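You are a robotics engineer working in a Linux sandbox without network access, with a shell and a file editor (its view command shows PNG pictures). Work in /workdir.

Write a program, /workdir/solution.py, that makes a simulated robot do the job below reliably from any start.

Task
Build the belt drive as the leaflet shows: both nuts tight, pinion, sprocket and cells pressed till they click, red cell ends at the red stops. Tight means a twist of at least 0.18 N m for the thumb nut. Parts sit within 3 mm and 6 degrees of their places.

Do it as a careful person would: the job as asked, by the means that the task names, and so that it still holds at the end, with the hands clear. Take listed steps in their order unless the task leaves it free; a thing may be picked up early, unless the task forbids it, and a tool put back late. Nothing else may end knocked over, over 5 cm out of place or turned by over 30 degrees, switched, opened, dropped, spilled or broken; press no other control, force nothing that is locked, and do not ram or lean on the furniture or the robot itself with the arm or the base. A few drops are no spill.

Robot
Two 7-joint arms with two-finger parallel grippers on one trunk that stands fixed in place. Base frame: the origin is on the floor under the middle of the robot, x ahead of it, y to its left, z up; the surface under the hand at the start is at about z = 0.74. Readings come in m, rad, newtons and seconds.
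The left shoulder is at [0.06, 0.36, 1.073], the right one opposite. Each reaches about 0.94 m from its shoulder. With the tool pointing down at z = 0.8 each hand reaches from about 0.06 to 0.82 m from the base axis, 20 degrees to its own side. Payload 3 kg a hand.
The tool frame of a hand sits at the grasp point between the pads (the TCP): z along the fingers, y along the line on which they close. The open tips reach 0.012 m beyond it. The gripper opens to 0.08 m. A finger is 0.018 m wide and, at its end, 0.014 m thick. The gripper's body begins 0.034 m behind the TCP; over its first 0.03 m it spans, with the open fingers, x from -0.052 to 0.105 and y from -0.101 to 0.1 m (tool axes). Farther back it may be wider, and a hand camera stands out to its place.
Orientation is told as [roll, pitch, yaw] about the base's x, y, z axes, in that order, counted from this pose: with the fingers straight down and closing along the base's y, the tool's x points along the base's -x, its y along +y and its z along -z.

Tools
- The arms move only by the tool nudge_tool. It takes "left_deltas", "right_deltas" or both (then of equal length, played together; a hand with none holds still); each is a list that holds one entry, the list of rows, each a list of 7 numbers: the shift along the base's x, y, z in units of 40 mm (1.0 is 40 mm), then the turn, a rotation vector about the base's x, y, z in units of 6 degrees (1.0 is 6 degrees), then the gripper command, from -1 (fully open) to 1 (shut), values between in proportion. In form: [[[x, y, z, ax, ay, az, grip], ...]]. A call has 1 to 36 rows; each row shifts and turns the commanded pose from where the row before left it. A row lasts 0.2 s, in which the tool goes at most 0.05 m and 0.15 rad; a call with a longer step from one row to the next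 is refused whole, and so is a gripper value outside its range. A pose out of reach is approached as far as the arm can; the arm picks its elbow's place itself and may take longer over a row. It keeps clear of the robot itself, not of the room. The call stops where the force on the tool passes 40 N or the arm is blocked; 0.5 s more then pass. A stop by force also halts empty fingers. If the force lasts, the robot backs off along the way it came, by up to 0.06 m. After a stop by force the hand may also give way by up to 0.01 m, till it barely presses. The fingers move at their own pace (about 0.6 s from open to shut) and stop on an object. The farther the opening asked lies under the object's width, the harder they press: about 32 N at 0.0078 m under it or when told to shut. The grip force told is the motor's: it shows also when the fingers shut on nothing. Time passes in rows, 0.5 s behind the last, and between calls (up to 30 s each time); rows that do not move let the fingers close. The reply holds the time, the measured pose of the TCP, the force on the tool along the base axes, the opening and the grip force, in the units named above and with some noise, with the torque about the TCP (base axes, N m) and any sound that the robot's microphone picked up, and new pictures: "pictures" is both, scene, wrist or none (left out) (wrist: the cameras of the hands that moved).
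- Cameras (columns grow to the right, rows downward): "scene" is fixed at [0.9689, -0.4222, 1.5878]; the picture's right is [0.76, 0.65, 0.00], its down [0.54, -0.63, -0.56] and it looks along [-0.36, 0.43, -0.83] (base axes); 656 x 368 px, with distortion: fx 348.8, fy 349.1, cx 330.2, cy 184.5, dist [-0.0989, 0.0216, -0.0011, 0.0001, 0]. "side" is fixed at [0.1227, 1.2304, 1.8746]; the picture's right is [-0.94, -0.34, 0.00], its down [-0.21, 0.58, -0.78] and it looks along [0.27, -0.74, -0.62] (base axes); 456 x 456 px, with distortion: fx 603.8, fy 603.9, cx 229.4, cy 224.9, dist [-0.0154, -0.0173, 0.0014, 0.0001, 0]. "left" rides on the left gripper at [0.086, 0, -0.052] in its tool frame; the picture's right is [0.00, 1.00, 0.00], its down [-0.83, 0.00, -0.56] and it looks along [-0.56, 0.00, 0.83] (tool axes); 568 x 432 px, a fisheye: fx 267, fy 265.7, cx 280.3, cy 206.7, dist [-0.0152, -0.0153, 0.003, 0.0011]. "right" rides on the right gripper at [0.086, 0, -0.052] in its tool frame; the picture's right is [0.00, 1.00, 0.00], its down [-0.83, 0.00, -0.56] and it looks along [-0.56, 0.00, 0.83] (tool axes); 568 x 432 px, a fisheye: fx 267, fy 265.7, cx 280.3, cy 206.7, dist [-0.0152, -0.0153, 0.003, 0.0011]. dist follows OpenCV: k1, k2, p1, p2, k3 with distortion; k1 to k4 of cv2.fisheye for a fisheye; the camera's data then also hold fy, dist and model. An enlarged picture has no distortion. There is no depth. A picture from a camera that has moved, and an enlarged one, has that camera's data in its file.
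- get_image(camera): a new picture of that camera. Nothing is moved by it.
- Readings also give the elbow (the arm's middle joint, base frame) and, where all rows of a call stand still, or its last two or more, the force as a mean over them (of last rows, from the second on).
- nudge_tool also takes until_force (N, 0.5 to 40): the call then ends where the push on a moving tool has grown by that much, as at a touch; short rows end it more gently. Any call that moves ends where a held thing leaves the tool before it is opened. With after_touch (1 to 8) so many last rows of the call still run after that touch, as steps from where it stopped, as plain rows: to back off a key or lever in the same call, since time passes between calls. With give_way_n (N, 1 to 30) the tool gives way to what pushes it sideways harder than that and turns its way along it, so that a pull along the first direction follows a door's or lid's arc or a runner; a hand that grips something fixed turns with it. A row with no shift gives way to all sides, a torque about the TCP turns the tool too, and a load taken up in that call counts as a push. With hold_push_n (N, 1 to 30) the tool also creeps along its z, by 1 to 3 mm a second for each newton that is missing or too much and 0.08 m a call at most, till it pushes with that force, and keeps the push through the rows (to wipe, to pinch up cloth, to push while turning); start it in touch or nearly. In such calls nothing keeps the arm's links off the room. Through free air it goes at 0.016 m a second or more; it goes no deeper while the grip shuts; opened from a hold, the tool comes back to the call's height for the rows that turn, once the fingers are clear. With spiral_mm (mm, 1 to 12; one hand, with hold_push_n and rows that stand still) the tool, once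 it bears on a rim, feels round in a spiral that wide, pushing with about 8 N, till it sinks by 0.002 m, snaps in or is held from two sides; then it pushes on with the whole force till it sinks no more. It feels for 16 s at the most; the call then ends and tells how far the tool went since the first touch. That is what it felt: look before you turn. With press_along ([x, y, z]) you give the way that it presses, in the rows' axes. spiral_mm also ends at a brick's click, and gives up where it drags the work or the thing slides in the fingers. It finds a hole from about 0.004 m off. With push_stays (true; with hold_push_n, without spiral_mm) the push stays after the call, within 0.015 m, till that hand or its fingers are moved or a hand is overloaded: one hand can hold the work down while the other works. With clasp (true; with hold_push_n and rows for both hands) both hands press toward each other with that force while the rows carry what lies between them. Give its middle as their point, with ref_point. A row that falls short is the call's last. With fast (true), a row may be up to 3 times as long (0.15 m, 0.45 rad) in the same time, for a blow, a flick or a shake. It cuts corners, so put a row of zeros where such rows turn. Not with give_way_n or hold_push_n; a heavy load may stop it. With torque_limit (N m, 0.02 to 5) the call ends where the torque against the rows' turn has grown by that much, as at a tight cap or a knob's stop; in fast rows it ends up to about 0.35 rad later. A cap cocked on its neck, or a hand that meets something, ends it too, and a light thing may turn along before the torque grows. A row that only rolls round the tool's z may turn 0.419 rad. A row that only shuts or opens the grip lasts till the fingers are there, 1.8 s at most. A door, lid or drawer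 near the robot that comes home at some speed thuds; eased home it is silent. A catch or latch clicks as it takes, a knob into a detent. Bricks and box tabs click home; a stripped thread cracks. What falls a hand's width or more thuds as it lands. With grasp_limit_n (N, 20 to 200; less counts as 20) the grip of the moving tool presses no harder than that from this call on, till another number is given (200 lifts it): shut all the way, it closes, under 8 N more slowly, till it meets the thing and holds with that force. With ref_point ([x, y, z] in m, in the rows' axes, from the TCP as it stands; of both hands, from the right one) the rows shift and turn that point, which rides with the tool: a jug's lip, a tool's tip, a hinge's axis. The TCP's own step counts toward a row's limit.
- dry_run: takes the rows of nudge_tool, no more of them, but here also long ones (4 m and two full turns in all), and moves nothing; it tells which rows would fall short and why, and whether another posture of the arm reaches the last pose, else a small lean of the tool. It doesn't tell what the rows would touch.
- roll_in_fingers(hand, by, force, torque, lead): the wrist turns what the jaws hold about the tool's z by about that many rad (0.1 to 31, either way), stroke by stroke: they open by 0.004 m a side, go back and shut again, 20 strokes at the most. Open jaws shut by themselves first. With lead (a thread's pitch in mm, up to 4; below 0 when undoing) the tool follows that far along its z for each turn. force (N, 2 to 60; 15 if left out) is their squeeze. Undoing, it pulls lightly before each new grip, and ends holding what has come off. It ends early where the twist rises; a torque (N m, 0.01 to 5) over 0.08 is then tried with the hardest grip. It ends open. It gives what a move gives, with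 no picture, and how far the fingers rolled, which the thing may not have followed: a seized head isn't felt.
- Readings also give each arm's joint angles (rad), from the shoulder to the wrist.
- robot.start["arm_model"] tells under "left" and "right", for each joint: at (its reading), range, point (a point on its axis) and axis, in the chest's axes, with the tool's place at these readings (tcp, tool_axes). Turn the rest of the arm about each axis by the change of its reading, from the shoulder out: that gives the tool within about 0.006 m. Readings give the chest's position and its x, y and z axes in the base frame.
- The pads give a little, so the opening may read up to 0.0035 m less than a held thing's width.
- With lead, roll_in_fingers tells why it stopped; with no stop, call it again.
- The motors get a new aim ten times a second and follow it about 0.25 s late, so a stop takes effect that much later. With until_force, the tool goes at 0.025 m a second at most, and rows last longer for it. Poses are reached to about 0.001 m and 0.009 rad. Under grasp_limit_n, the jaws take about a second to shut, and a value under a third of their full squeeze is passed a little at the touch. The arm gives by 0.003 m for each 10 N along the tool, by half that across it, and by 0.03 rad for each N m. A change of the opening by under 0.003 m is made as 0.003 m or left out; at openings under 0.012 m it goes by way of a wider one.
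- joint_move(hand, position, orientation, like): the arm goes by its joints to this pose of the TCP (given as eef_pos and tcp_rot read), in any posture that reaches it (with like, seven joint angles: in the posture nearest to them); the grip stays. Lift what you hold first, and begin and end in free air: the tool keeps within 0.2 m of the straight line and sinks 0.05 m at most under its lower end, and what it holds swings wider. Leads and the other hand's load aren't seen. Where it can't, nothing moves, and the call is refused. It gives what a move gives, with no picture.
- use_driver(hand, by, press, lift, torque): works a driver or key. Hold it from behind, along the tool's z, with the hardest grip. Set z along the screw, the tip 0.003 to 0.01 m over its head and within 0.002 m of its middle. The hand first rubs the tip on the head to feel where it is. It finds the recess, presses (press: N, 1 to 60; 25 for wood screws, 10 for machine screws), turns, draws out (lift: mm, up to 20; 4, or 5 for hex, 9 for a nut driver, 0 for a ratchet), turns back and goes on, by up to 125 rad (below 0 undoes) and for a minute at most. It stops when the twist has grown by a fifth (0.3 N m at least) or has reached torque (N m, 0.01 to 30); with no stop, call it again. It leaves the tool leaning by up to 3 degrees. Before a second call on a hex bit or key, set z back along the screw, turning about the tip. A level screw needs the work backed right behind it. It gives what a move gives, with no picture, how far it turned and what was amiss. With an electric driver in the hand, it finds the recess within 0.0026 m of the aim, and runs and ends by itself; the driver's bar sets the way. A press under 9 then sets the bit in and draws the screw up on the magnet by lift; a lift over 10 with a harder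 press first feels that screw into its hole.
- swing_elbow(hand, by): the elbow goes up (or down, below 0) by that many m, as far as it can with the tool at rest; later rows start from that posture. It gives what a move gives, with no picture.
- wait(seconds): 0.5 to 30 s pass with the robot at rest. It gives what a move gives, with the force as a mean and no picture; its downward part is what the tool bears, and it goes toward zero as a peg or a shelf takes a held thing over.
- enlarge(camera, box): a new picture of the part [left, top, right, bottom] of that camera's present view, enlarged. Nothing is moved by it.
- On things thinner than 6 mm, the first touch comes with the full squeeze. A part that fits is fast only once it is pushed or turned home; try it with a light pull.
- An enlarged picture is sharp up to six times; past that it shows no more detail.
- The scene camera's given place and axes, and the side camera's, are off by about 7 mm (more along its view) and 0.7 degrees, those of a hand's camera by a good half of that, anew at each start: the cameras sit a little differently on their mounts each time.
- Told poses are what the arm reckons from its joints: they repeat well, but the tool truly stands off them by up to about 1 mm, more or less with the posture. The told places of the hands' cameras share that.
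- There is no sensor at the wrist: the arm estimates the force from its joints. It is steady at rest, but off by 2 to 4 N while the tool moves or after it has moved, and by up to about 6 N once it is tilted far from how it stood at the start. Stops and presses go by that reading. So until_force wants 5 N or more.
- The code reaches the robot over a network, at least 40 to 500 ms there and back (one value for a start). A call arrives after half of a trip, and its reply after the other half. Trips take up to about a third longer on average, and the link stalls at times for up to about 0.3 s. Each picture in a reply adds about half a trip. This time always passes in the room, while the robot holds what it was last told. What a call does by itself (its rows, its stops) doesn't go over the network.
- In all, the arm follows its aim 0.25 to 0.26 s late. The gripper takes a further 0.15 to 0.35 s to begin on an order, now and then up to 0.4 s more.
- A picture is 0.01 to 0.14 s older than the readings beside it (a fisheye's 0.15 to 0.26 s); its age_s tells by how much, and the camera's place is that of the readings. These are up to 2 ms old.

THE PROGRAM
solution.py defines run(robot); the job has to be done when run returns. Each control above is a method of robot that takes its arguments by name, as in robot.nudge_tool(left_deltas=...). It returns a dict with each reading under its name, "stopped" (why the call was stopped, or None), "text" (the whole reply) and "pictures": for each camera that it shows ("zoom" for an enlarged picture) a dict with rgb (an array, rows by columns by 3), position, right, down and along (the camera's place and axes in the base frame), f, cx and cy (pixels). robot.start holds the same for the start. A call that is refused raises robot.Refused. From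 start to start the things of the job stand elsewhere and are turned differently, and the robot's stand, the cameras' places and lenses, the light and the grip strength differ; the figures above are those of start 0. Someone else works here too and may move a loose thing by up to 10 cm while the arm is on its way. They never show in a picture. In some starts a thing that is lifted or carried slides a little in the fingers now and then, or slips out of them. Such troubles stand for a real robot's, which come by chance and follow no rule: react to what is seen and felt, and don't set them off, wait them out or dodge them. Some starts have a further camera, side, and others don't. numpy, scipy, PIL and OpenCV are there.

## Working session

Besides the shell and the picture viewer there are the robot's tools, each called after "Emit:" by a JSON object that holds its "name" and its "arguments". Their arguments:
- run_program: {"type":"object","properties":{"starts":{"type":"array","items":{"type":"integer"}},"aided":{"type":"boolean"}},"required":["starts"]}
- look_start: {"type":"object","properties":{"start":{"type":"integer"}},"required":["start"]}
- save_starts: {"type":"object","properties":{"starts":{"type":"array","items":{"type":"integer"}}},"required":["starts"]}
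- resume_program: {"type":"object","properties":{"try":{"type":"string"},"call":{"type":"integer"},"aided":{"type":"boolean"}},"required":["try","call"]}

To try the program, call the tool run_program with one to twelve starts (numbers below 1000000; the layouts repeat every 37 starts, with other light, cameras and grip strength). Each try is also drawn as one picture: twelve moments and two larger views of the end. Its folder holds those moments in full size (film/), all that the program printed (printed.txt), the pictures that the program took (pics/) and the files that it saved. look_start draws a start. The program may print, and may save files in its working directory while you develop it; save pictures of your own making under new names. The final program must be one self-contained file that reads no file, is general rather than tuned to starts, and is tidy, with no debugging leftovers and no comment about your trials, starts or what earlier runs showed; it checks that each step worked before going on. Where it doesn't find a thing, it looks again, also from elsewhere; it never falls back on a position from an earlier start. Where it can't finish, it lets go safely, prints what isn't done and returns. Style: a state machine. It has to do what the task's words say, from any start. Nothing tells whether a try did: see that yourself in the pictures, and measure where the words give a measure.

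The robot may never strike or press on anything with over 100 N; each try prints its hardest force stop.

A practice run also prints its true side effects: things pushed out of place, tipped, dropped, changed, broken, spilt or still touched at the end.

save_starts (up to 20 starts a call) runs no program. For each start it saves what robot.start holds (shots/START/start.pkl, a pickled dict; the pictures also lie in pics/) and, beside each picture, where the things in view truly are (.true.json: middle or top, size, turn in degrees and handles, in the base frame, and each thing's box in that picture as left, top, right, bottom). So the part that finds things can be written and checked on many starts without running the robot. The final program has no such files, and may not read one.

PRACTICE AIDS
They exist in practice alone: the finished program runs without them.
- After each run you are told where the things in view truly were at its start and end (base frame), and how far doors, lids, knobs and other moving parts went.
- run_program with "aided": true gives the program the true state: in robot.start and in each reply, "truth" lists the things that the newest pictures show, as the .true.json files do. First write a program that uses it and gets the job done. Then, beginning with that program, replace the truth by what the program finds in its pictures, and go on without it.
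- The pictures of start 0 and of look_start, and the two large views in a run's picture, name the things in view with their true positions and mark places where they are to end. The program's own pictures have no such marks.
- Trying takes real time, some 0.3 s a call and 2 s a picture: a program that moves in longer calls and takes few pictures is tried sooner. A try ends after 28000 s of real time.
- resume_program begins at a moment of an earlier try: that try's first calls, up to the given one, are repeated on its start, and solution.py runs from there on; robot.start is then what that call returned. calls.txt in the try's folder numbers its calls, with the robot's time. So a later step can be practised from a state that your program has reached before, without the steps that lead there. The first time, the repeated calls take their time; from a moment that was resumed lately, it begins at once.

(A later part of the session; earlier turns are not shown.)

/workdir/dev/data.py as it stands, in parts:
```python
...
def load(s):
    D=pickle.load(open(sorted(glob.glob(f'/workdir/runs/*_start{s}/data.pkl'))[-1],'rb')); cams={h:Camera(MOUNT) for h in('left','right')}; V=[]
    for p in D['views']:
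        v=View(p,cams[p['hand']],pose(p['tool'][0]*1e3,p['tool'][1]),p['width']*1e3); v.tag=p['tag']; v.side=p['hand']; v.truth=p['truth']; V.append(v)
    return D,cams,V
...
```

View /tmp/m1.png

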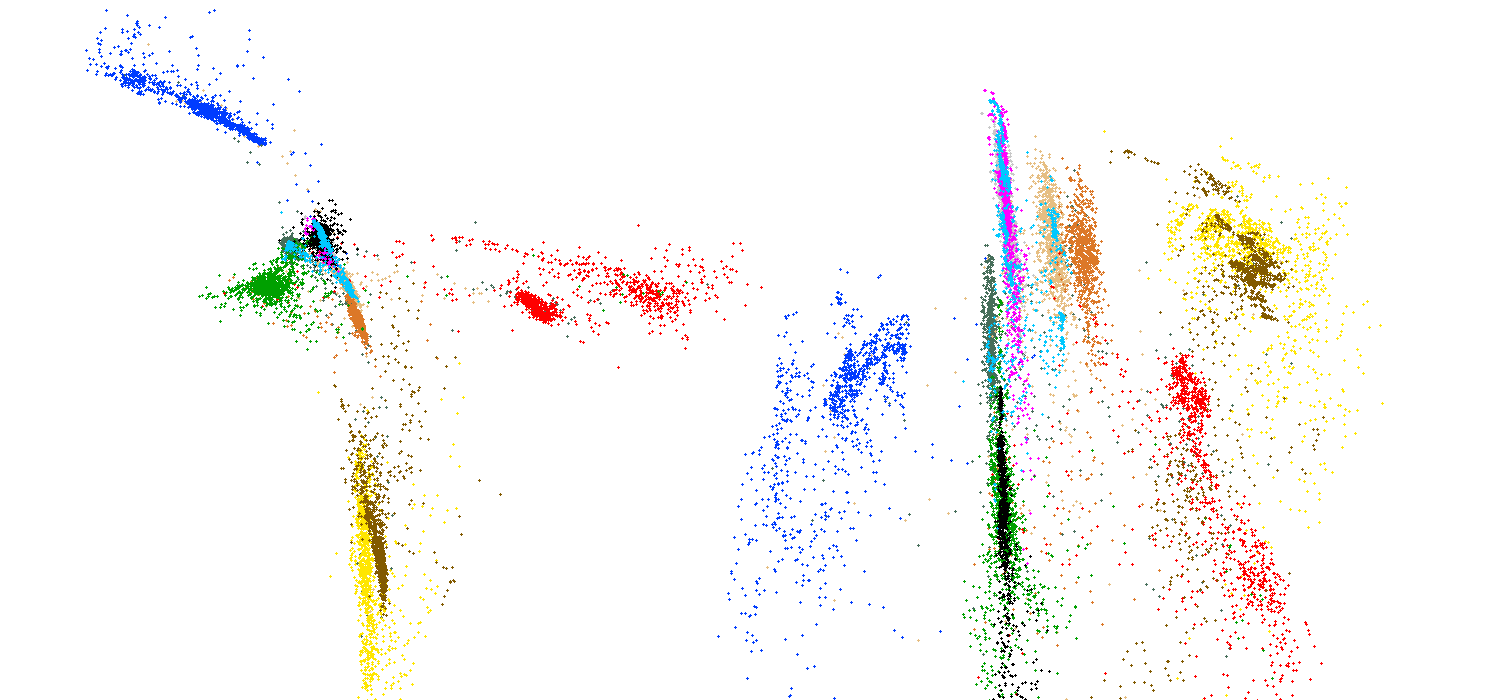

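```bash
cd /workdir; ls; ls src dev; wc -l src/*; cat src/00_head.py src/10_geometry.py src/20_kit.py
```

```text
dev
pics
runs
shots
solution.py
src
start0
dev:
__pycache__
build.py
core.py
data.py
kin.py
meas.py
mont.py
ortho.py
parts_meas.py
plate_meas.py
t_cal.py
t_cal2.py
t_col.py
t_fix.py
xl.py

src:
00_head.py
10_geometry.py
20_kit.py
30_camera.py
40_fit.py
   17 src/00_head.py
  181 src/10_geometry.py
  123 src/20_kit.py
   74 src/30_camera.py
   90 src/40_fit.py
  485 total
"""Builds the belt drive of the leaflet with a two-armed robot.

The hand cameras are calibrated on the drive plate, and every part is found by fitting
its known shape to the pictures.  A state machine then takes the leaflet's steps in
order: find a part, plan a grasp, pick it up, measure it in the hand, fit it, press or
tighten it, and check the result.  Lengths are in millimetres, angles in radians.
"""
import functools
import itertools
import math
from dataclasses import dataclass, field

import cv2
import numpy as np
from scipy import ndimage
from scipy.spatial.transform import Rotation

# --------------------------------------------------------------------------- geometry

DEG = math.pi / 180
X, Y, Z = np.eye(3)


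def unit(v):
    return v / np.maximum(np.linalg.norm(v, axis=-1, keepdims=True), 1e-12)


def turn(vector):
    """The rotation matrix of a rotation vector."""
    return cv2.Rodrigues(np.asarray(vector, float))[0]


def rotation_vector(matrix):
    return Rotation.from_matrix(matrix).as_rotvec()


def angle_between(a, b):
    return math.atan2(np.linalg.norm(np.cross(a, b)), np.dot(a, b))


def swing(a, b):
    """The smallest rotation that takes direction a to direction b."""
    axis = np.cross(a, b)
    if np.linalg.norm(axis) < 1e-9:
        axis = np.cross(a, X if abs(a[0]) < 0.9 else Y)
    return turn(unit(axis) * angle_between(a, b))


def pose(position=(0, 0, 0), rotation=np.eye(3)):
    matrix = np.eye(4)
    matrix[:3, :3], matrix[:3, 3] = rotation, position
    return matrix


def inverse(matrix):
    return pose(-matrix[:3, 3] @ matrix[:3, :3], matrix[:3, :3].T)


def shifted(matrix, shift):
    return pose(matrix[:3, 3] + shift, matrix[:3, :3])


def apply(matrix, points):
    return np.asarray(points, float) @ matrix[:3, :3].T + matrix[:3, 3]


def segment(start, end, spacing):
    """Points along a straight edge, and its direction at each."""
    start, span = np.asarray(start, float), np.subtract(end, start)
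    count = max(1, round(np.linalg.norm(span) / spacing))
    points = start + np.outer((np.arange(count) + 0.5) / count, span)
    return points, np.tile(unit(span), (count, 1))


def circle(centre, radius, spacing):
    """Points round a level circle, and its direction at each."""
    angles = np.linspace(0, math.tau, max(8, round(math.tau * radius / spacing)), endpoint=False)
    outward = np.c_[np.cos(angles), np.sin(angles), 0 * angles]
    return np.add(centre, radius * outward), outward[:, [1, 0, 2]] * (-1, 1, 0)


def ticks(low, high, spacing):
    return np.linspace(low, high, math.ceil((high - low) / spacing) + 1)


@dataclass(frozen=True)
class Cylinder:
    """An upright cylinder; teeth reach that far to either side of its radius."""
    radius: float
    bottom: float
    top: float
    colour: str
    x: float = 0
    y: float = 0
    teeth: float = 0

    def edges(self, eye, spacing):
        towards = eye[:2] - (self.x, self.y)
        bearing = math.atan2(towards[1], towards[0])
        spread = math.acos(min(1, self.radius / max(np.linalg.norm(towards), 1e-6)))
        for angle in (bearing - spread, bearing + spread):
            x, y = self.x + self.radius * math.cos(angle), self.y + self.radius * math.sin(angle)
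            yield segment((x, y, self.bottom), (x, y, self.top), spacing)
        for z in (self.bottom, self.top):
            yield circle((self.x, self.y, z), self.radius, spacing)

    def entry(self, eye, rays, slack):
        """How far along each ray the solid, shrunk by slack, begins (inf if missed)."""
        offset = eye[:2] - (self.x, self.y)
        a = rays[:, 0] ** 2 + rays[:, 1] ** 2 + 1e-12
        b = rays[:, :2] @ offset
        square = b * b - a * (offset @ offset - (self.radius - slack) ** 2)
        root = np.sqrt(np.maximum(square, 0))
        caps = np.subtract((self.bottom + slack, self.top - slack), eye[2]) / (rays[:, 2:] + 1e-12)
        near = np.maximum((-b - root) / a, caps.min(1))
        far = np.minimum((-b + root) / a, caps.max(1))
        return np.where((square > 0) & (far > near) & (far > 0), near, np.inf)

    def surface(self, spacing):
        radius = self.radius + self.teeth
        rings = [(radius, z) for z in ticks(self.bottom, self.top, 2 * spacing)]
        rings += [(r, z) for r in np.arange(radius - 2 * spacing, 0, -2 * spacing) for z in (self.bottom, self.top)]
        return np.vstack([circle((self.x, self.y, z), r, spacing)[0] for r, z in rings])


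@dataclass(frozen=True)
class Box:
    x: tuple
    y: tuple
    z: tuple
    colour: str
    teeth: float = 0

    @property
    def bounds(self):
        return np.sort([self.x, self.y, self.z], axis=1).T.astype(float)

    @property
    def corners(self):
        return np.array(list(itertools.product(self.x, self.y, self.z)), float)

    def edges(self, eye, spacing):
        corners = self.corners
        for index, bit in itertools.product(range(8), (1, 2, 4)):
            if not index & bit:
                yield segment(corners[index], corners[index | bit], spacing)

    def entry(self, eye, rays, slack):
        low, high = self.bounds
        first, second = (low + slack - eye) / (rays + 1e-12), (high - slack - eye) / (rays + 1e-12)
        near, far = np.minimum(first, second).max(1), np.maximum(first, second).min(1)
        return np.where((far > near) & (far > 0), near, np.inf)

    def surface(self, spacing):
        low, high = self.bounds
        grid = np.stack(np.meshgrid(*(ticks(a, b, spacing) for a, b in zip(low, high))), -1).reshape(-1, 3)
        return grid[((grid == low) | (grid == high)).any(1)]


@dataclass(frozen=True)
class Ring:
    """A circular edge on a face, such as the mouth of a bore."""
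    radius: float
    z: float
    x: float = 0
    y: float = 0
    teeth: float = 0

    def edges(self, eye, spacing):
        yield circle((self.x, self.y, self.z), self.radius, spacing / 2)


class Shape:
    """Solids and marks in a frame of their own."""

    def __init__(self, *members):
        self.members = members
        self.solids = [member for member in members if not isinstance(member, Ring)]
        self.points = np.vstack([solid.surface(3 if isinstance(solid, Cylinder) else 4) for solid in self.solids])
        self.middle = (self.points.min(0) + self.points.max(0)) / 2
        self.reach = np.linalg.norm(self.points - self.middle, axis=1).max()

    def entries(self, eye, points, slack=0.0):
        """For each solid, the share of the way from the eye to each point at which it is met."""
        return np.array([solid.entry(eye, points - eye, slack) for solid in self.solids])

    def hides(self, eye, points, slack=0.15):
        return self.entries(eye, points, slack).min(0) < 1

    def outline(self, eye, spacing):
        """The edges seen from the eye: points, their directions, and the size of their teeth."""
        runs = [(points, tangents, np.full(len(points), float(member.teeth)))
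                for member in self.members for points, tangents in member.edges(eye, spacing)]
        points, tangents, teeth = (np.concatenate(column) for column in zip(*runs))
        seen = ~self.hides(eye, points)
        return points[seen], tangents[seen], teeth[seen]


# ----------------------------------------------------------------------------- the kit
# The plate's frame has its origin in the middle of the plate's top face, with the cell
# holders toward -x and the red stops toward -y.  A part's axis is its z.

ROW_X, WELL_Y, POST_Y = 26, 58, 88
SHAFT_Y = {"white": 26, "yellow": -6, "blue": -42}
BUSH_LENGTH = {"white": 26, "yellow": 34, "blue": 42}
HOLDER_X, HOLDER_Y = -40, 38
SHAFT_TOP, POST_TOP, STUD_TOP = 65, 56, 74
BOARD_Z, TABLE_Z = -12, -21
BOARD_X, BOARD_Y = (-123, 167), (-340, 340)
SIGNS = list(itertools.product((-1, 1), repeat=2))


def holder(x, y):
    yield Box((x - 11, x + 11), (y - 29, y + 29), (0, 2.7), "black")
    yield Box((x - 8, x + 8), (y - 29, y - 25.7), (2.7, 15), "red")
    yield Box((x - 8, x + 8), (y + 25.7, y + 29), (2.7, 15), "black")
    for a, b in SIGNS:
        yield Box((x + a * 7.6, x + a * 10.7), (y + b * 17.4, y + b * 22.7), (2.7, 11.3), "black")


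def cradle(x, y):
    yield Box((x - 11, x + 11), (y - 22, y + 22), (BOARD_Z, -6), "wood")
    for a, b in SIGNS:
        yield Box((x + a * 7.7, x + a * 11), (y + b * 16, y + b * 22), (-6, -1), "wood")


def peg(x, y):
    yield Cylinder(10, BOARD_Z, -4, "wood", x, y)
    yield Cylinder(2.2, -4, 1.5, "wood", x, y)


PLATE = Shape(
    Box((-60, 60), (-102, 102), (BOARD_Z, 0), "white"), Ring(14.7, 0, ROW_X, WELL_Y),
    *(Cylinder(2.5, 0, SHAFT_TOP - 1, "steel", ROW_X, y) for y in SHAFT_Y.values()),
    *(Cylinder(6, 0, POST_TOP, "brass", ROW_X, y) for y in (POST_Y, -POST_Y)),
    *(Cylinder(3, POST_TOP, STUD_TOP, "steel", ROW_X, y) for y in (POST_Y, -POST_Y)),
    *holder(HOLDER_X, HOLDER_Y), *holder(HOLDER_X, -HOLDER_Y))
BOARD = Shape(Box(BOARD_X, BOARD_Y, (TABLE_Z, BOARD_Z), "board"))
FITTINGS = [
    Shape(*(Box((a * 60.5, a * 71), (-50, 50), (BOARD_Z, -4), "wood") for a in (-1, 1)),
          *(Box((-28, 28), (b * 102.5, b * 113), (BOARD_Z, -4), "wood") for b in (-1, 1))),
    Shape(*(Box((104, 140), (y - 4, y + 4), (BOARD_Z, -2), "wood") for y in (-65, 65))),
    *(Shape(*peg(x, y)) for x in (-63, 22) for y in (-170, -255)),
    *(Shape(*cradle(97, y)) for y in (-170, -255)),
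    *(Shape(Cylinder(2, BOARD_Z, -2, "wood", 2, y)) for y in (165, 225, 285)),
    *(Shape(Cylinder(2.6, BOARD_Z, -2, "wood", 72, y)) for y in (165, 225)),
    Shape(Cylinder(4, BOARD_Z, -4, "wood", -63, 225))]
LEAFLET = Shape(Box((0, 6), (-210, 210), (0, 297), "paper"))
LEAFLET_LEAN = 30 * DEG
BASKET = Shape(Box((-130, 130), (-125, 125), (0, 80), "paper"))


@dataclass(frozen=True, eq=False)
class Kind:
    """A kind of part.

    `grips` are the (height, width) at which the pads may take it across its axis, the
    first being the one for fitting it; `ends` is the height at which they may take it
    end to end, if at all.
    """
    name: str
    shape: Shape
    colour: str
    grips: tuple
    ends: float = None
    reversible: bool = False

    @property
    def length(self):
        return self.shape.points[:, 2].max()


def bored(radius, length, *solids):
    return Shape(*solids, Ring(radius, 0), Ring(radius, length))


def bush(colour):
    length = BUSH_LENGTH[colour]
    return Kind(f"{colour} bush", bored(2.85, length, Cylinder(6, 0, length, colour)), colour,
                ((length - 7, 12), (length / 2, 12)), length / 2, reversible=True)


def gear(colour):
    shape = bored(2.85, 16, Cylinder(23.9, 0, 6, colour, teeth=1.1), Cylinder(7.9, 6, 16, colour, teeth=1.1))
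    return Kind(f"{colour} gear", shape, colour, ((12.5, 15), (3, 47)))


CELL = Kind("cell", Shape(Cylinder(7, 0, 34, "green"), Cylinder(7, 34, 50, "red")), "red", ((25, 14),), 25)
MOTOR = Kind("motor", Shape(Cylinder(14, 0, 5, "black"), Cylinder(14, 5, 32, "steel"), Cylinder(5, 32, 34, "steel"),
                            Cylinder(2, 34, 44, "steel")), "steel", ((26, 28), (18, 28)))
PINION = Kind("pinion", bored(2.35, 10, Cylinder(7.9, 0, 10, "brass", teeth=1.1)), "brass", ((6.5, 15),), 5,
              reversible=True)
BUSHES = {colour: bush(colour) for colour in SHAFT_Y}
GEARS = {"white": gear("white"), "yellow": gear("yellow"),
         "blue": Kind("blue gear", Shape(Cylinder(27.9, 0, 6, "blue", teeth=1.1), Cylinder(7, 6, 24, "blue"),
                                         Cylinder(4, 24, 34, "steel"), Ring(2.85, 0)), "blue", ((17, 14), (3, 55)))}
BRIDGE = Kind("bridge", Shape(Box((-13, 13), (-99, 99), (0, 5), "red"), *(
    Ring(radius, z, 0, y) for z in (0, 5)
    for radius, y in ((3.3, POST_Y), (3.3, -POST_Y), (2.9, SHAFT_Y["white"]), (2.9, SHAFT_Y["yellow"]),
                      (7.5, SHAFT_Y["blue"])))), "red", ((2.5, 26),))
NUT = Kind("thumb nut", bored(3.35, 15, Cylinder(7, 0, 5, "brass"), Cylinder(12.7, 5, 15, "brass", teeth=0.3)),
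           "brass", ((11, 25),))
SPROCKET = Kind("sprocket", bored(4.35, 15, Cylinder(18.2, 0, 5, "black", teeth=1.8), Cylinder(10, 5, 15, "black")),
                "black", ((11.5, 20), (2.5, 36)))


@dataclass(eq=False)
class Thing:
    shape: Shape
    pose: np.ndarray


@functools.cache
def hand_shape(opening):
    """The gripper in its tool frame, at an opening in whole millimetres."""
    half = opening / 2
    fingers = [Box((-breadth, breadth), (side * half, side * (half + thickness)), z, "grey") for side in (-1, 1)
               for breadth, thickness, z in ((9, 14, (-8, 12)), (10, 20, (-18, -8)), (10.5, 27, (-34, -18)))]
    return Shape(*fingers, Box((-21, 21), (-101, 101), (-100, -34), "grey"))
```

```bash
cd /workdir; cat src/30_camera.py src/40_fit.py; cat dev/data.py dev/build.py; cat dev/xl.py
```

```text
# ---------------------------------------------------------------------------- pictures

class View:
    """One picture of a hand camera, with all that is needed to project into it."""

    def __init__(self, picture, camera, tool, opening):
        self.rgb = np.asarray(picture["rgb"])
        self.camera, self.tool, self.hand = camera, tool, hand_shape(round(opening))
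        self.focal = np.array([picture["f"], picture.get("fy", picture["f"])])
        self.centre = np.array([picture["cx"], picture["cy"]])
        self.fisheye = picture["dist"] if picture.get("model") == "fisheye" else None
        self.size = np.array(self.rgb.shape[1::-1])
        self.smoothed = {}

    @property
    def pose(self):
        return self.tool @ self.camera.mount

    @property
    def eye(self):
        return self.pose[:3, 3]

    def lens(self, points):
        """Pixels of points that are given in the camera's frame."""
        if self.fisheye is None:
            return self.centre + self.focal * points[..., :2] / np.maximum(points[..., 2:], 1e-3)
        radius = np.hypot(points[..., 0], points[..., 1]) + 1e-9
        angle = np.minimum(np.arctan2(radius, points[..., 2]), 1.5)
        bent = angle * np.polyval([*self.fisheye[::-1], 1], angle * angle)
        return self.centre + self.focal * points[..., :2] * (bent / radius)[..., None]

    def project(self, points):
        return self.lens(apply(inverse(self.pose), points))

    def pixels_per_mm(self, point):
        local = apply(inverse(self.pose), point)
        return self.focal[0] / (local[2] if self.fisheye is None else np.linalg.norm(local))

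    def contains(self, pixels, border=4):
        inside = ((pixels > border) & (pixels < self.size - 1 - border)).all(-1)
        if self.fisheye is None:
            return inside
        return inside & (np.linalg.norm(pixels - self.size / 2, axis=-1) < 0.485 * self.size[0] - border)

    def sees(self, points, others=()):
        """Which points are in the picture and hidden neither by the hand nor by other things."""
        seen, eye = self.contains(self.project(points)), self.eye
        for shape, place, slack in [(self.hand, self.tool, -1.0)] + [(t.shape, t.pose, 0.3) for t in others]:
            local_eye, local = apply(inverse(place), eye), apply(inverse(place), points)
            rays, towards = unit(local - local_eye), shape.middle - local_eye
            close = seen & (towards @ towards - (rays @ towards) ** 2 < (shape.reach + 2) ** 2)
            if close.any():
                seen[close] = ~shape.hides(local_eye, local[close], slack)
        return seen

    def blurred(self, sigma):
        sigma = 0.5 * 2 ** max(0, round(math.log2(sigma / 0.5)))
        if sigma not in self.smoothed:
            self.smoothed[sigma] = cv2.GaussianBlur(self.rgb.astype(np.float32), (0, 0), sigma)
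        return self.smoothed[sigma]


def sample(image, pixels):
    """Interpolates an image at a two-dimensional array of pixels."""
    return cv2.remap(image, pixels.astype(np.float32), None, cv2.INTER_LINEAR, borderMode=cv2.BORDER_REPLICATE)


@dataclass
class Camera:
    """What is learnt about one hand camera: how it really sits, and its colour cast."""
    mount: np.ndarray
    board_colour: np.ndarray = field(default_factory=lambda: np.array([75.0, 92.0, 84.0]))


# ------------------------------------------------------------------- fitting by edges

def nearest_edges(view, pixels, normals, window, ramp):
    """Looks along each normal for the nearest strong edge; gives its offset and its contrast.

    A row of teeth is averaged along its length and so becomes one edge, `ramp` pixels soft.
    """
    fine = max(0.5, window / 7)
    step = np.maximum(fine, ramp / 2.5)[:, None]
    steps = np.arange(-13, 14)
    tangents = normals[:, ::-1] * (-1, 1)
    line = pixels[:, None] + (step * steps)[..., None] * normals[:, None]
    image, breadth = view.blurred(fine * 0.8), np.maximum(2.5 * fine, 1.3 * ramp)[:, None]
    profile = np.mean([sample(image, line + (k * breadth * tangents)[:, None]) for k in np.linspace(-1, 1, 7)], axis=0)
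    rise = profile[:, 4:] + profile[:, 3:-1] - profile[:, 1:-3] - profile[:, :-4]
    contrast = np.linalg.norm(rise, axis=2) / 2 * np.sqrt(120 / (profile[:, 2:-2].mean(2) + 30))
    before, here, after = contrast[:, :-2], contrast[:, 1:-1], contrast[:, 2:]
    offsets = step * steps[3:-3]
    nearness = np.exp(-0.5 * (offsets / np.maximum(0.6 * window, ramp)[:, None]) ** 2)
    merit = np.minimum(here, 45) * nearness * ((here >= before) & (here > after))
    best = (np.arange(len(pixels)), merit.argmax(1))
    bend = np.minimum(before[best] - 2 * here[best] + after[best], -1e-6)
    offset = offsets[best] + step[:, 0] * np.clip((before[best] - after[best]) / (2 * bend), -0.5, 0.5)
    return offset, here[best] * (merit[best] > 0)


@dataclass
class Fit:
    pose: np.ndarray
    support: float
    correction: np.ndarray


def fit_edges(shape, start, views, doubt, windows, others=(), axes=np.eye(3), mount_doubt=(0,) * 6,
              size_doubt=0.0, spacing=1.5):
    """Moves a shape until its edges lie on those of the pictures.

    `doubt` tells how far the shape may be shifted along and turned about `axes`, and
    `mount_doubt` the same for the camera on its mount.  `windows` are the distances, in
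    millimetres, within which edges are sought in each round.  The support of the result is
    the share of the visible outline that lies on an edge.
    """
    spread = np.array([*doubt, *mount_doubt, size_doubt], float)
    free = np.flatnonzero(spread)
    pivot = apply(start, shape.middle)

    def placed(state):
        rotation = turn(axes @ state[3:6])
        return pose(pivot + axes @ state[:3] + rotation @ (start[:3, 3] - pivot), rotation @ start[:3, :3])

    def mount(state):
        return pose(state[6:9], turn(state[9:12]))

    def projected(view, state, points):
        grown = shape.middle + (points - shape.middle) * (1 + state[12])
        return view.lens(apply(inverse(view.pose @ mount(state)) @ placed(state), grown))

    state, support = np.zeros(13), 0.0
    for window in windows:
        rows = []
        for view in views:
            place = placed(state)
            scale = view.pixels_per_mm(apply(place, shape.middle))
            points, tangents, teeth = shape.outline(apply(inverse(place), view.eye), max(spacing, 3 / scale))
            seen = view.sees(apply(place, points), others)
            if seen.sum() < 6:
                continue
            points, tangents, teeth = points[seen], tangents[seen], teeth[seen]
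            pixels = projected(view, state, points)
            normals = unit(projected(view, state, points + 0.05 * tangents) - pixels)[:, ::-1] * (-1, 1)
            reach = max(window * scale, 1.5)
            offset, contrast = nearest_edges(view, pixels, normals, reach, 1.2 * teeth * scale)
            slopes = [((projected(view, state + 1e-4 * np.eye(13)[k], points) - pixels) * normals).sum(1) / 1e-4
                      for k in free]
            noise = np.sqrt(0.3 ** 2 + (0.1 * scale) ** 2 + (0.3 * teeth * scale) ** 2)
            rows.append(np.column_stack([offset, contrast, noise, np.hypot(noise, 0.25 * reach), *slopes]))
        if not rows:
            return Fit(start, 0.0, pose())
        table = np.vstack(rows)
        offset, contrast, noise, tolerance = table[:, :4].T
        slopes, trust, change = table[:, 4:], np.clip((contrast - 5) / 15, 0, 1), np.zeros(len(free))
        for _ in range(5):
            weight = 0.3 * trust / (1 + ((offset - slopes @ change) / tolerance) ** 2) / noise ** 2
            normal = slopes.T @ (slopes * weight[:, None]) + np.diag(spread[free] ** -2.0)
            change = np.linalg.solve(normal, slopes.T @ (weight * offset) - state[free] / spread[free] ** 2)
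        state[free] += change
        support = float(np.mean(trust * (abs(offset - slopes @ change) < 2.5 * noise)))
    return Fit(placed(state), support, mount(state))


import pickle,glob,numpy as np,cv2,time
from core import *
from mont import mont
a=math.atan2(.5625,.8268); MOUNT=pose([86,0,-52],np.array([[0,1,0],[-np.cos(a),0,-np.sin(a)],[-np.sin(a),0,np.cos(a)]]).T)
np.set_printoptions(precision=2,suppress=True,linewidth=200)
def load(s):
    D=pickle.load(open(sorted(glob.glob(f'/workdir/runs/*_start{s}/data.pkl'))[-1],'rb')); cams={h:Camera(MOUNT) for h in('left','right')}; V=[]
    for p in D['views']:
        v=View(p,cams[p['hand']],pose(p['tool'][0]*1e3,p['tool'][1]),p['width']*1e3); v.tag=p['tag']; v.side=p['hand']; v.truth=p['truth']; V.append(v)
    return D,cams,V
def alltruth(D):
    out=[]
    for v in [D['start']]+D['views']:
        for t in v['truth'] or []:
            if not any(u['name']==t['name'] and np.linalg.norm(np.subtract(u['centre'],t['centre']))<.01 for u in out): out.append(t)
    return out
def draw(v,things,k=1,box=None,col=(255,0,255),sp=1.5):
    im=cv2.resize(v.rgb[:,:,::-1],None,fx=k,fy=k,interpolation=cv2.INTER_CUBIC)
    for shape,T in things:
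        P,_,_=shape.outline(apply(inverse(T),v.eye),sp); P=apply(T,P); P=P[v.sees(P)]
        for a in v.project(P): cv2.circle(im,tuple(np.int32((a+.5)*k*16-8)),14,col,-1,cv2.LINE_AA,4)
    return im
def calibrated(s):
    D,cams,V=load(s); c=[t for t in alltruth(D) if t['name']=='drive plate'][0]['centre']; plates={}
    for h in cams:
        vs=[v for v in V if v.side==h and (v.tag[:-1]=='calz' or v.tag in('cal0','cal1','cal2','cal5'))]
        F=fit_edges(PLATE,pose([c[0]*1e3,c[1]*1e3,761]),vs,(10,10,10,0,0,.05),(8,8,6,4,3,2,1,.7),mount_doubt=(4,4,4,.01,.01,.01),spacing=3)
        cams[h].mount=MOUNT@F.correction; plates[h]=F.pose
    return D,cams,V,plates
def ortho(v,T,z,x0,x1,y0,y1,res,grid=20):
    xs=np.arange(x0,x1,res); ys=np.arange(y0,y1,res); G=np.stack(np.meshgrid(xs,ys,indexing='ij')+(np.full((len(xs),len(ys)),z*1.),),-1)
    im=sample(v.rgb,v.project(apply(T,G)))[:,:,::-1].copy()
    if grid:
        for x in range(int(np.ceil(x0/grid))*grid,int(x1),grid):
            cv2.putText(im,str(x),(0,int((x-x0)/res)+4),0,.35,(0,255,0),1)
            for y in range(int(np.ceil(y0/grid))*grid,int(y1),grid):
                cv2.circle(im,(int((y-y0)/res+.5),int((x-x0)/res+.5)),1,(255,0,255),-1); cv2.putText(im,str(y),(int((y-y0)/res)-10,10),0,.33,(0,255,0),1)
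    return im
KINDS={'can motor':MOTOR,'motor pinion':PINION,'cell':CELL,'gear bridge':BRIDGE,'thumb nut':NUT,'chain sprocket':SPROCKET,**{c+' bush':BUSHES[c] for c in BUSHES},**{c+' gear':GEARS[c] for c in GEARS}}
def fixtures(T): return [Thing(PLATE,T),Thing(BOARD,T)]+[Thing(s,T) for s in FITTINGS]
def closeups(D,V):
    """(kind, truth, views) for each part looked at"""
    C=[v for v in V if v.tag in KINDS]; out=[]
    for a,b in zip(C[::2],C[1::2]):
        ts=[t for t in (a.truth or [])+(b.truth or [])+alltruth(D) if t['name']==a.tag]
        t=min(ts,key=lambda t:np.linalg.norm(a.project(np.array(t['centre'])*1e3)-a.size/2)+np.linalg.norm(b.project(np.array(t['centre'])*1e3)-b.size/2)); out.append((KINDS[a.tag],t,[a,b]))
    return out
import glob,sys
out=sys.argv[1] if len(sys.argv)>1 else '/workdir/dev/core.py'
open(out,'w').write(''.join(open(f).read() for f in sorted(glob.glob('/workdir/src/[0-9]*.py'))).rstrip()+'\n')
import numpy as np, cv2, pickle, time
from scipy.spatial.transform import Rotation as Rot
RD=np.diag([-1.,1,-1])
def E(r=0,p=0,y=0): return Rot.from_euler('xyz',[r,p,y]).as_matrix()@RD
def save(name,p):
    cv2.imwrite(name+'.png',p['rgb'][:,:,::-1]); pickle.dump(p,open(name+'.pkl','wb'))
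CAMP=np.array([0.086,0,-0.052]); a=np.arctan2(.5633,.8263)
CAMR=np.array([[0,1,0],[-np.cos(a),0,-np.sin(a)],[-np.sin(a),0,np.cos(a)]]).T
class X:
    def __init__(s,robot):
        s.t0=time.time(); s.r=robot; s.st=robot.start; s.g={h:(1-s.st[h+'_width']/.04 if s.st[h+'_grasp_force']<5 else 1) for h in('left','right')}; s.cmd={h:s.pose(h) for h in s.g}
    def pose(s,h): return np.array(s.st[h+'_eef_pos']),E(*s.st[h+'_tcp_rot'])
    def show(s,h,tag=''):
        st=s.st; p,R=s.pose(h); c,C=s.cmd[h]
        
        if st['stopped'] or s.extra() or tag or abs(p-c).max()>.0015: print(tag,st['time_s'],int(time.time()-s.t0),st[h+'_eef_pos'],'e',((p-c)*1e3).round(1),'F',st[h+'_force'],'w',st[h+'_width'],st[h+'_grasp_force'],[l.replace('the commanded pose now lies on the row\'s line, as far along as the tool got','') for l in s.extra()])
    def extra(s):
        return [l for l in s.st['text'].split('\n') if not l.startswith(('left_','right_','chest','time_s','left joints','right joints'))]
    def rows(s,h,rows,**k):
        s.st=s.r.nudge_tool(**{h+'_deltas':[rows]},**k); return s.st
    def go(s,h,pos,R=None,v=0.04,still=0,tag='',**k):
        p0,R0=s.cmd[h]; R=R0 if R is None else R
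        d=np.array(pos)-p0; rv=Rot.from_matrix(R@R0.T).as_rotvec()
        n=int(max(1,np.ceil(np.linalg.norm(d)/v),np.ceil(np.linalg.norm(rv)/0.13)))
        s.rows(h,[list(d/n/0.04)+list(rv/n/np.radians(6))+[s.g[h]]]*n+[[0]*6+[s.g[h]]]*still,**k)
        s.cmd[h]=(np.array(pos,float),R); s.show(h,tag)
        if s.st['stopped'] or k or abs(s.pose(h)[0]-pos).max()>.0018: s.cmd[h]=s.pose(h)
    def by(s,h,d,**k): s.go(h,s.cmd[h][0]+d,**k)
    def grip(s,h,w,**k):
        s.g[h]=1-w/.04; s.rows(h,[[0]*6+[s.g[h]]],**k); s.show(h,'grip' if w==0 else '')
    def aim(s,h,C,dist,R): s.go(h,np.array(C)-R@CAMR[:,2]*dist-R@CAMP,R,still=1)
    def zoom(s,h,Xw,rad,name):
        p,R=s.pose(h); c=(R@CAMR).T@(np.array(Xw)-p-R@CAMP); r=np.hypot(c[0],c[1])+1e-9; th=np.arctan2(r,c[2]); td=th*(1-.0152*th**2-.0153*th**4)
        u=np.array([280.3,206.7])+267*td*c[:2]/r; half=267*rad/np.linalg.norm(c)
        q=s.r.enlarge(camera=h,box=[float(x) for x in np.clip([u[0]-half,u[1]-half,u[0]+half,u[1]+half],0,[568,432,568,432])]); z=q['pictures']['zoom']; z['tool']=(p,R); z['width']=s.st[h+'_width']; save(name,z)
    def truth(s,*names):
        q=s.r.get_image(camera='scene')
        for t in q.get('truth',[]):
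            if any(n in t['name'] for n in names): print('   TRUE',t['name'],t['centre'],t['yaw'],t['tilt'],t['foot_top_z'])
    def tr(s,*names):
        for t in s.st.get('truth',[]):
            if any(n in t['name'] for n in names): print('   TRUE',t['name'],t['centre'],t['yaw'],t['tilt'])
    def press(s,h,f,n=5,**k):
        s.rows(h,[[0]*6+[s.g[h]]]*n,hold_push_n=f,**k); s.show(h,'press%s'%f); s.cmd[h]=s.pose(h)
def Rx(a): return Rot.from_rotvec([a,0,0]).as_matrix()
def Ry(a): return Rot.from_rotvec([0,a,0]).as_matrix()
def Rz(a): return Rot.from_rotvec([0,0,a]).as_matrix()
d2r=np.radians
```

View /workdir/start0/pics/000_scene.png

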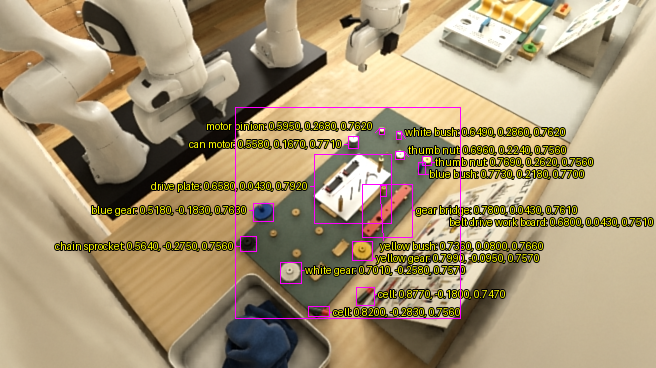

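```bash
cd /workdir; cat dev/kin.py; cat dev/mont.py; python3 -c "
import json
t=json.load(open('shots/5/pics/000_scene.true.json'))
print(type(t)); 
for x in (t if isinstance(t,list) else t.get('things',[])): print(x)
" | cut -c1-260; ls runs/015_start49 runs/015_start49/pics | head -30
```

```text
import numpy as np,pickle
from scipy.spatial.transform import Rotation as Rot
d=pickle.load(open('/workdir/shots/0/start.pkl','rb'))
m=d['arm_model']['left']
def fk(m,q):
    R=np.eye(3); t=np.zeros(3); P=[]
    for i in range(7):
        a=np.array(m['axis'][i]); p=np.array(m['point'][i]); Ri=Rot.from_rotvec(a/np.linalg.norm(a)*(q[i]-m['at'][i])).as_matrix()
        P.append(R@p+t)
        t=R@(p-Ri@p)+t; R=R@Ri
    return R@np.array(m['tcp'])+t+[0,0,1.0729],R@np.array(m['tool_axes']).T
print(fk(m,[0.499, 0.709, 0.101, 1.3, -0.333, 0.859, 0.747]))
print(fk(m,[0.319, 0.579, 0.192, 1.567, -0.122, 1.002, 0.548]))
import sys,cv2,numpy as np
def mont(files,cols,size,out,flip=False,label=True):
    ims=[]
    for f in files:
        i=cv2.imread(f) if isinstance(f,str) else f
        if flip: i=i[::-1,::-1]
        s=size/max(i.shape[:2]); i=cv2.resize(i,None,fx=s,fy=s,interpolation=cv2.INTER_AREA if s<1 else cv2.INTER_CUBIC)
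        if label and isinstance(f,str): cv2.putText(i,f.split('/')[-1][:-4],(3,14),0,0.5,(0,255,0),1)
        ims.append(i)
    H=max(i.shape[0] for i in ims); W=max(i.shape[1] for i in ims)
    rows=-(-len(ims)//cols); M=np.zeros((rows*H,cols*W,3),np.uint8)
    for k,i in enumerate(ims): M[k//cols*H:k//cols*H+i.shape[0],k%cols*W:k%cols*W+i.shape[1]]=i
    cv2.imwrite(out,M)
if __name__=='__main__':
    mont(sys.argv[4:],int(sys.argv[2]),int(sys.argv[3]),sys.argv[1])
<class 'dict'>
{'name': 'can motor', 'centre': [0.494, 0.112, 0.762], 'size': [0.028, 0.028, 0.044], 'yaw': 142.0, 'tilt': 0, 'foot_top_z': [0.74, 0.784], 'box': [390, 197, 402, 213]}
{'name': 'white bush', 'centre': [0.516, 0.329, 0.753], 'size': [0.012, 0.011, 0.026], 'yaw': 104.0, 'tilt': 0, 'foot_top_z': [0.74, 0.766], 'box': [441, 276, 449, 285]}
{'name': 'white gear', 'centre': [0.671, -0.271, 0.757], 'size': [0.047, 0.047, 0.016], 'yaw': 59.0, 'tilt': 0, 'foot_top_z': [0.749, 0.765], 'box': [258, 129, 275, 143]}
{'name': 'yellow bush', 'centre': [0.741, 0.175, 0.766], 'size': [0.012, 0.011, 0.034], 'yaw': -178.0, 'tilt': 0, 'foot_top_z': [0.749, 0.783], 'box': [317, 262, 323, 275]}
{'name': 'yellow gear', 'centre': [0.671, -0.099, 0.761], 'size': [0.047, 0.047, 0.016], 'yaw': -5.0, 'tilt': 11, 'foot_top_z': [0.748, 0.775], 'box': [283, 166, 303, 184]}
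{'name': 'blue bush', 'centre': [0.662, 0.247, 0.77], 'size': [0.012, 0.011, 0.042], 'yaw': -90.0, 'tilt': 0, 'foot_top_z': [0.749, 0.791], 'box': [365, 271, 373, 285]}
{'name': 'blue gear', 'centre': [0.512, -0.105, 0.762], 'size': [0.055, 0.055, 0.034], 'yaw': 125.0, 'tilt': 11, 'foot_top_z': [0.738, 0.786], 'box': [333, 144, 353, 162]}
{'name': 'gear bridge', 'centre': [0.78, 0.043, 0.761], 'size': [0.198, 0.026, 0.005], 'yaw': -90.0, 'tilt': 0, 'foot_top_z': [0.759, 0.764], 'box': [256, 200, 302, 269]}
{'name': 'motor pinion', 'centre': [0.595, 0.268, 0.762], 'size': [0.015, 0.015, 0.01], 'yaw': -90.0, 'tilt': 0, 'foot_top_z': [0.757, 0.767], 'box': [395, 268, 404, 278]}
{'name': 'thumb nut', 'centre': [0.834, 0.149, 0.752], 'size': [0.025, 0.025, 0.015], 'yaw': 99.0, 'tilt': 54, 'foot_top_z': [0.733, 0.77], 'box': [270, 275, 281, 288]}
{'name': 'thumb nut', 'centre': [0.833, 0.26, 0.751], 'size': [0.025, 0.025, 0.015], 'yaw': 75.0, 'tilt': 55, 'foot_top_z': [0.734, 0.768], 'box': [293, 319, 305, 333]}
{'name': 'chain sprocket', 'centre': [0.595, -0.212, 0.764], 'size': [0.036, 0.036, 0.015], 'yaw': -90.0, 'tilt': 0, 'foot_top_z': [0.757, 0.772], 'box': [292, 132, 307, 144]}
{'name': 'cell', 'centre': [0.848, -0.174, 0.747], 'size': [0.05, 0.014, 0.014], 'yaw': -136.0, 'tilt': 23, 'foot_top_z': [0.738, 0.756], 'box': [213, 176, 226, 193]}
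{'name': 'cell', 'centre': [0.714, -0.188, 0.756], 'size': [0.05, 0.014, 0.014], 'yaw': 126.0, 'tilt': 0, 'foot_top_z': [0.749, 0.763], 'box': [255, 154, 273, 164]}
{'name': 'blue t-shirt', 'centre': [0.782, -0.437, 0.775], 'corners': [[0.681, -0.388, 0.748], [0.833, -0.556, 0.754], [0.882, -0.483, 0.746], [0.712, -0.341, 0.751]], 'top_z': 0.853, 'own_corners': [[0.705, -0.444, 0.745], [0.777, -0.435, 0.745], [0.833, -0.5
{'name': 'drive plate', 'centre': [0.658, 0.043, 0.792], 'size': [0.204, 0.12, 0.086], 'yaw': -90.0, 'tilt': 0, 'foot_top_z': [0.749, 0.835], 'box': [283, 170, 368, 257]}
runs/015_start49:
calls.txt
data.pkl
film
film.png
pics
printed.txt
solution.py

runs/015_start49/pics:
000_left.json
000_left.png
000_right.json
000_right.png
000_scene.json
000_scene.png
000_side.json
000_side.png
005_right.json
005_right.png
007_right.json
007_right.png
010_right.json
010_right.png
011_zoom.json
011_zoom.png
013_right.json
013_right.png
014_zoom.json
014_zoom.png
```

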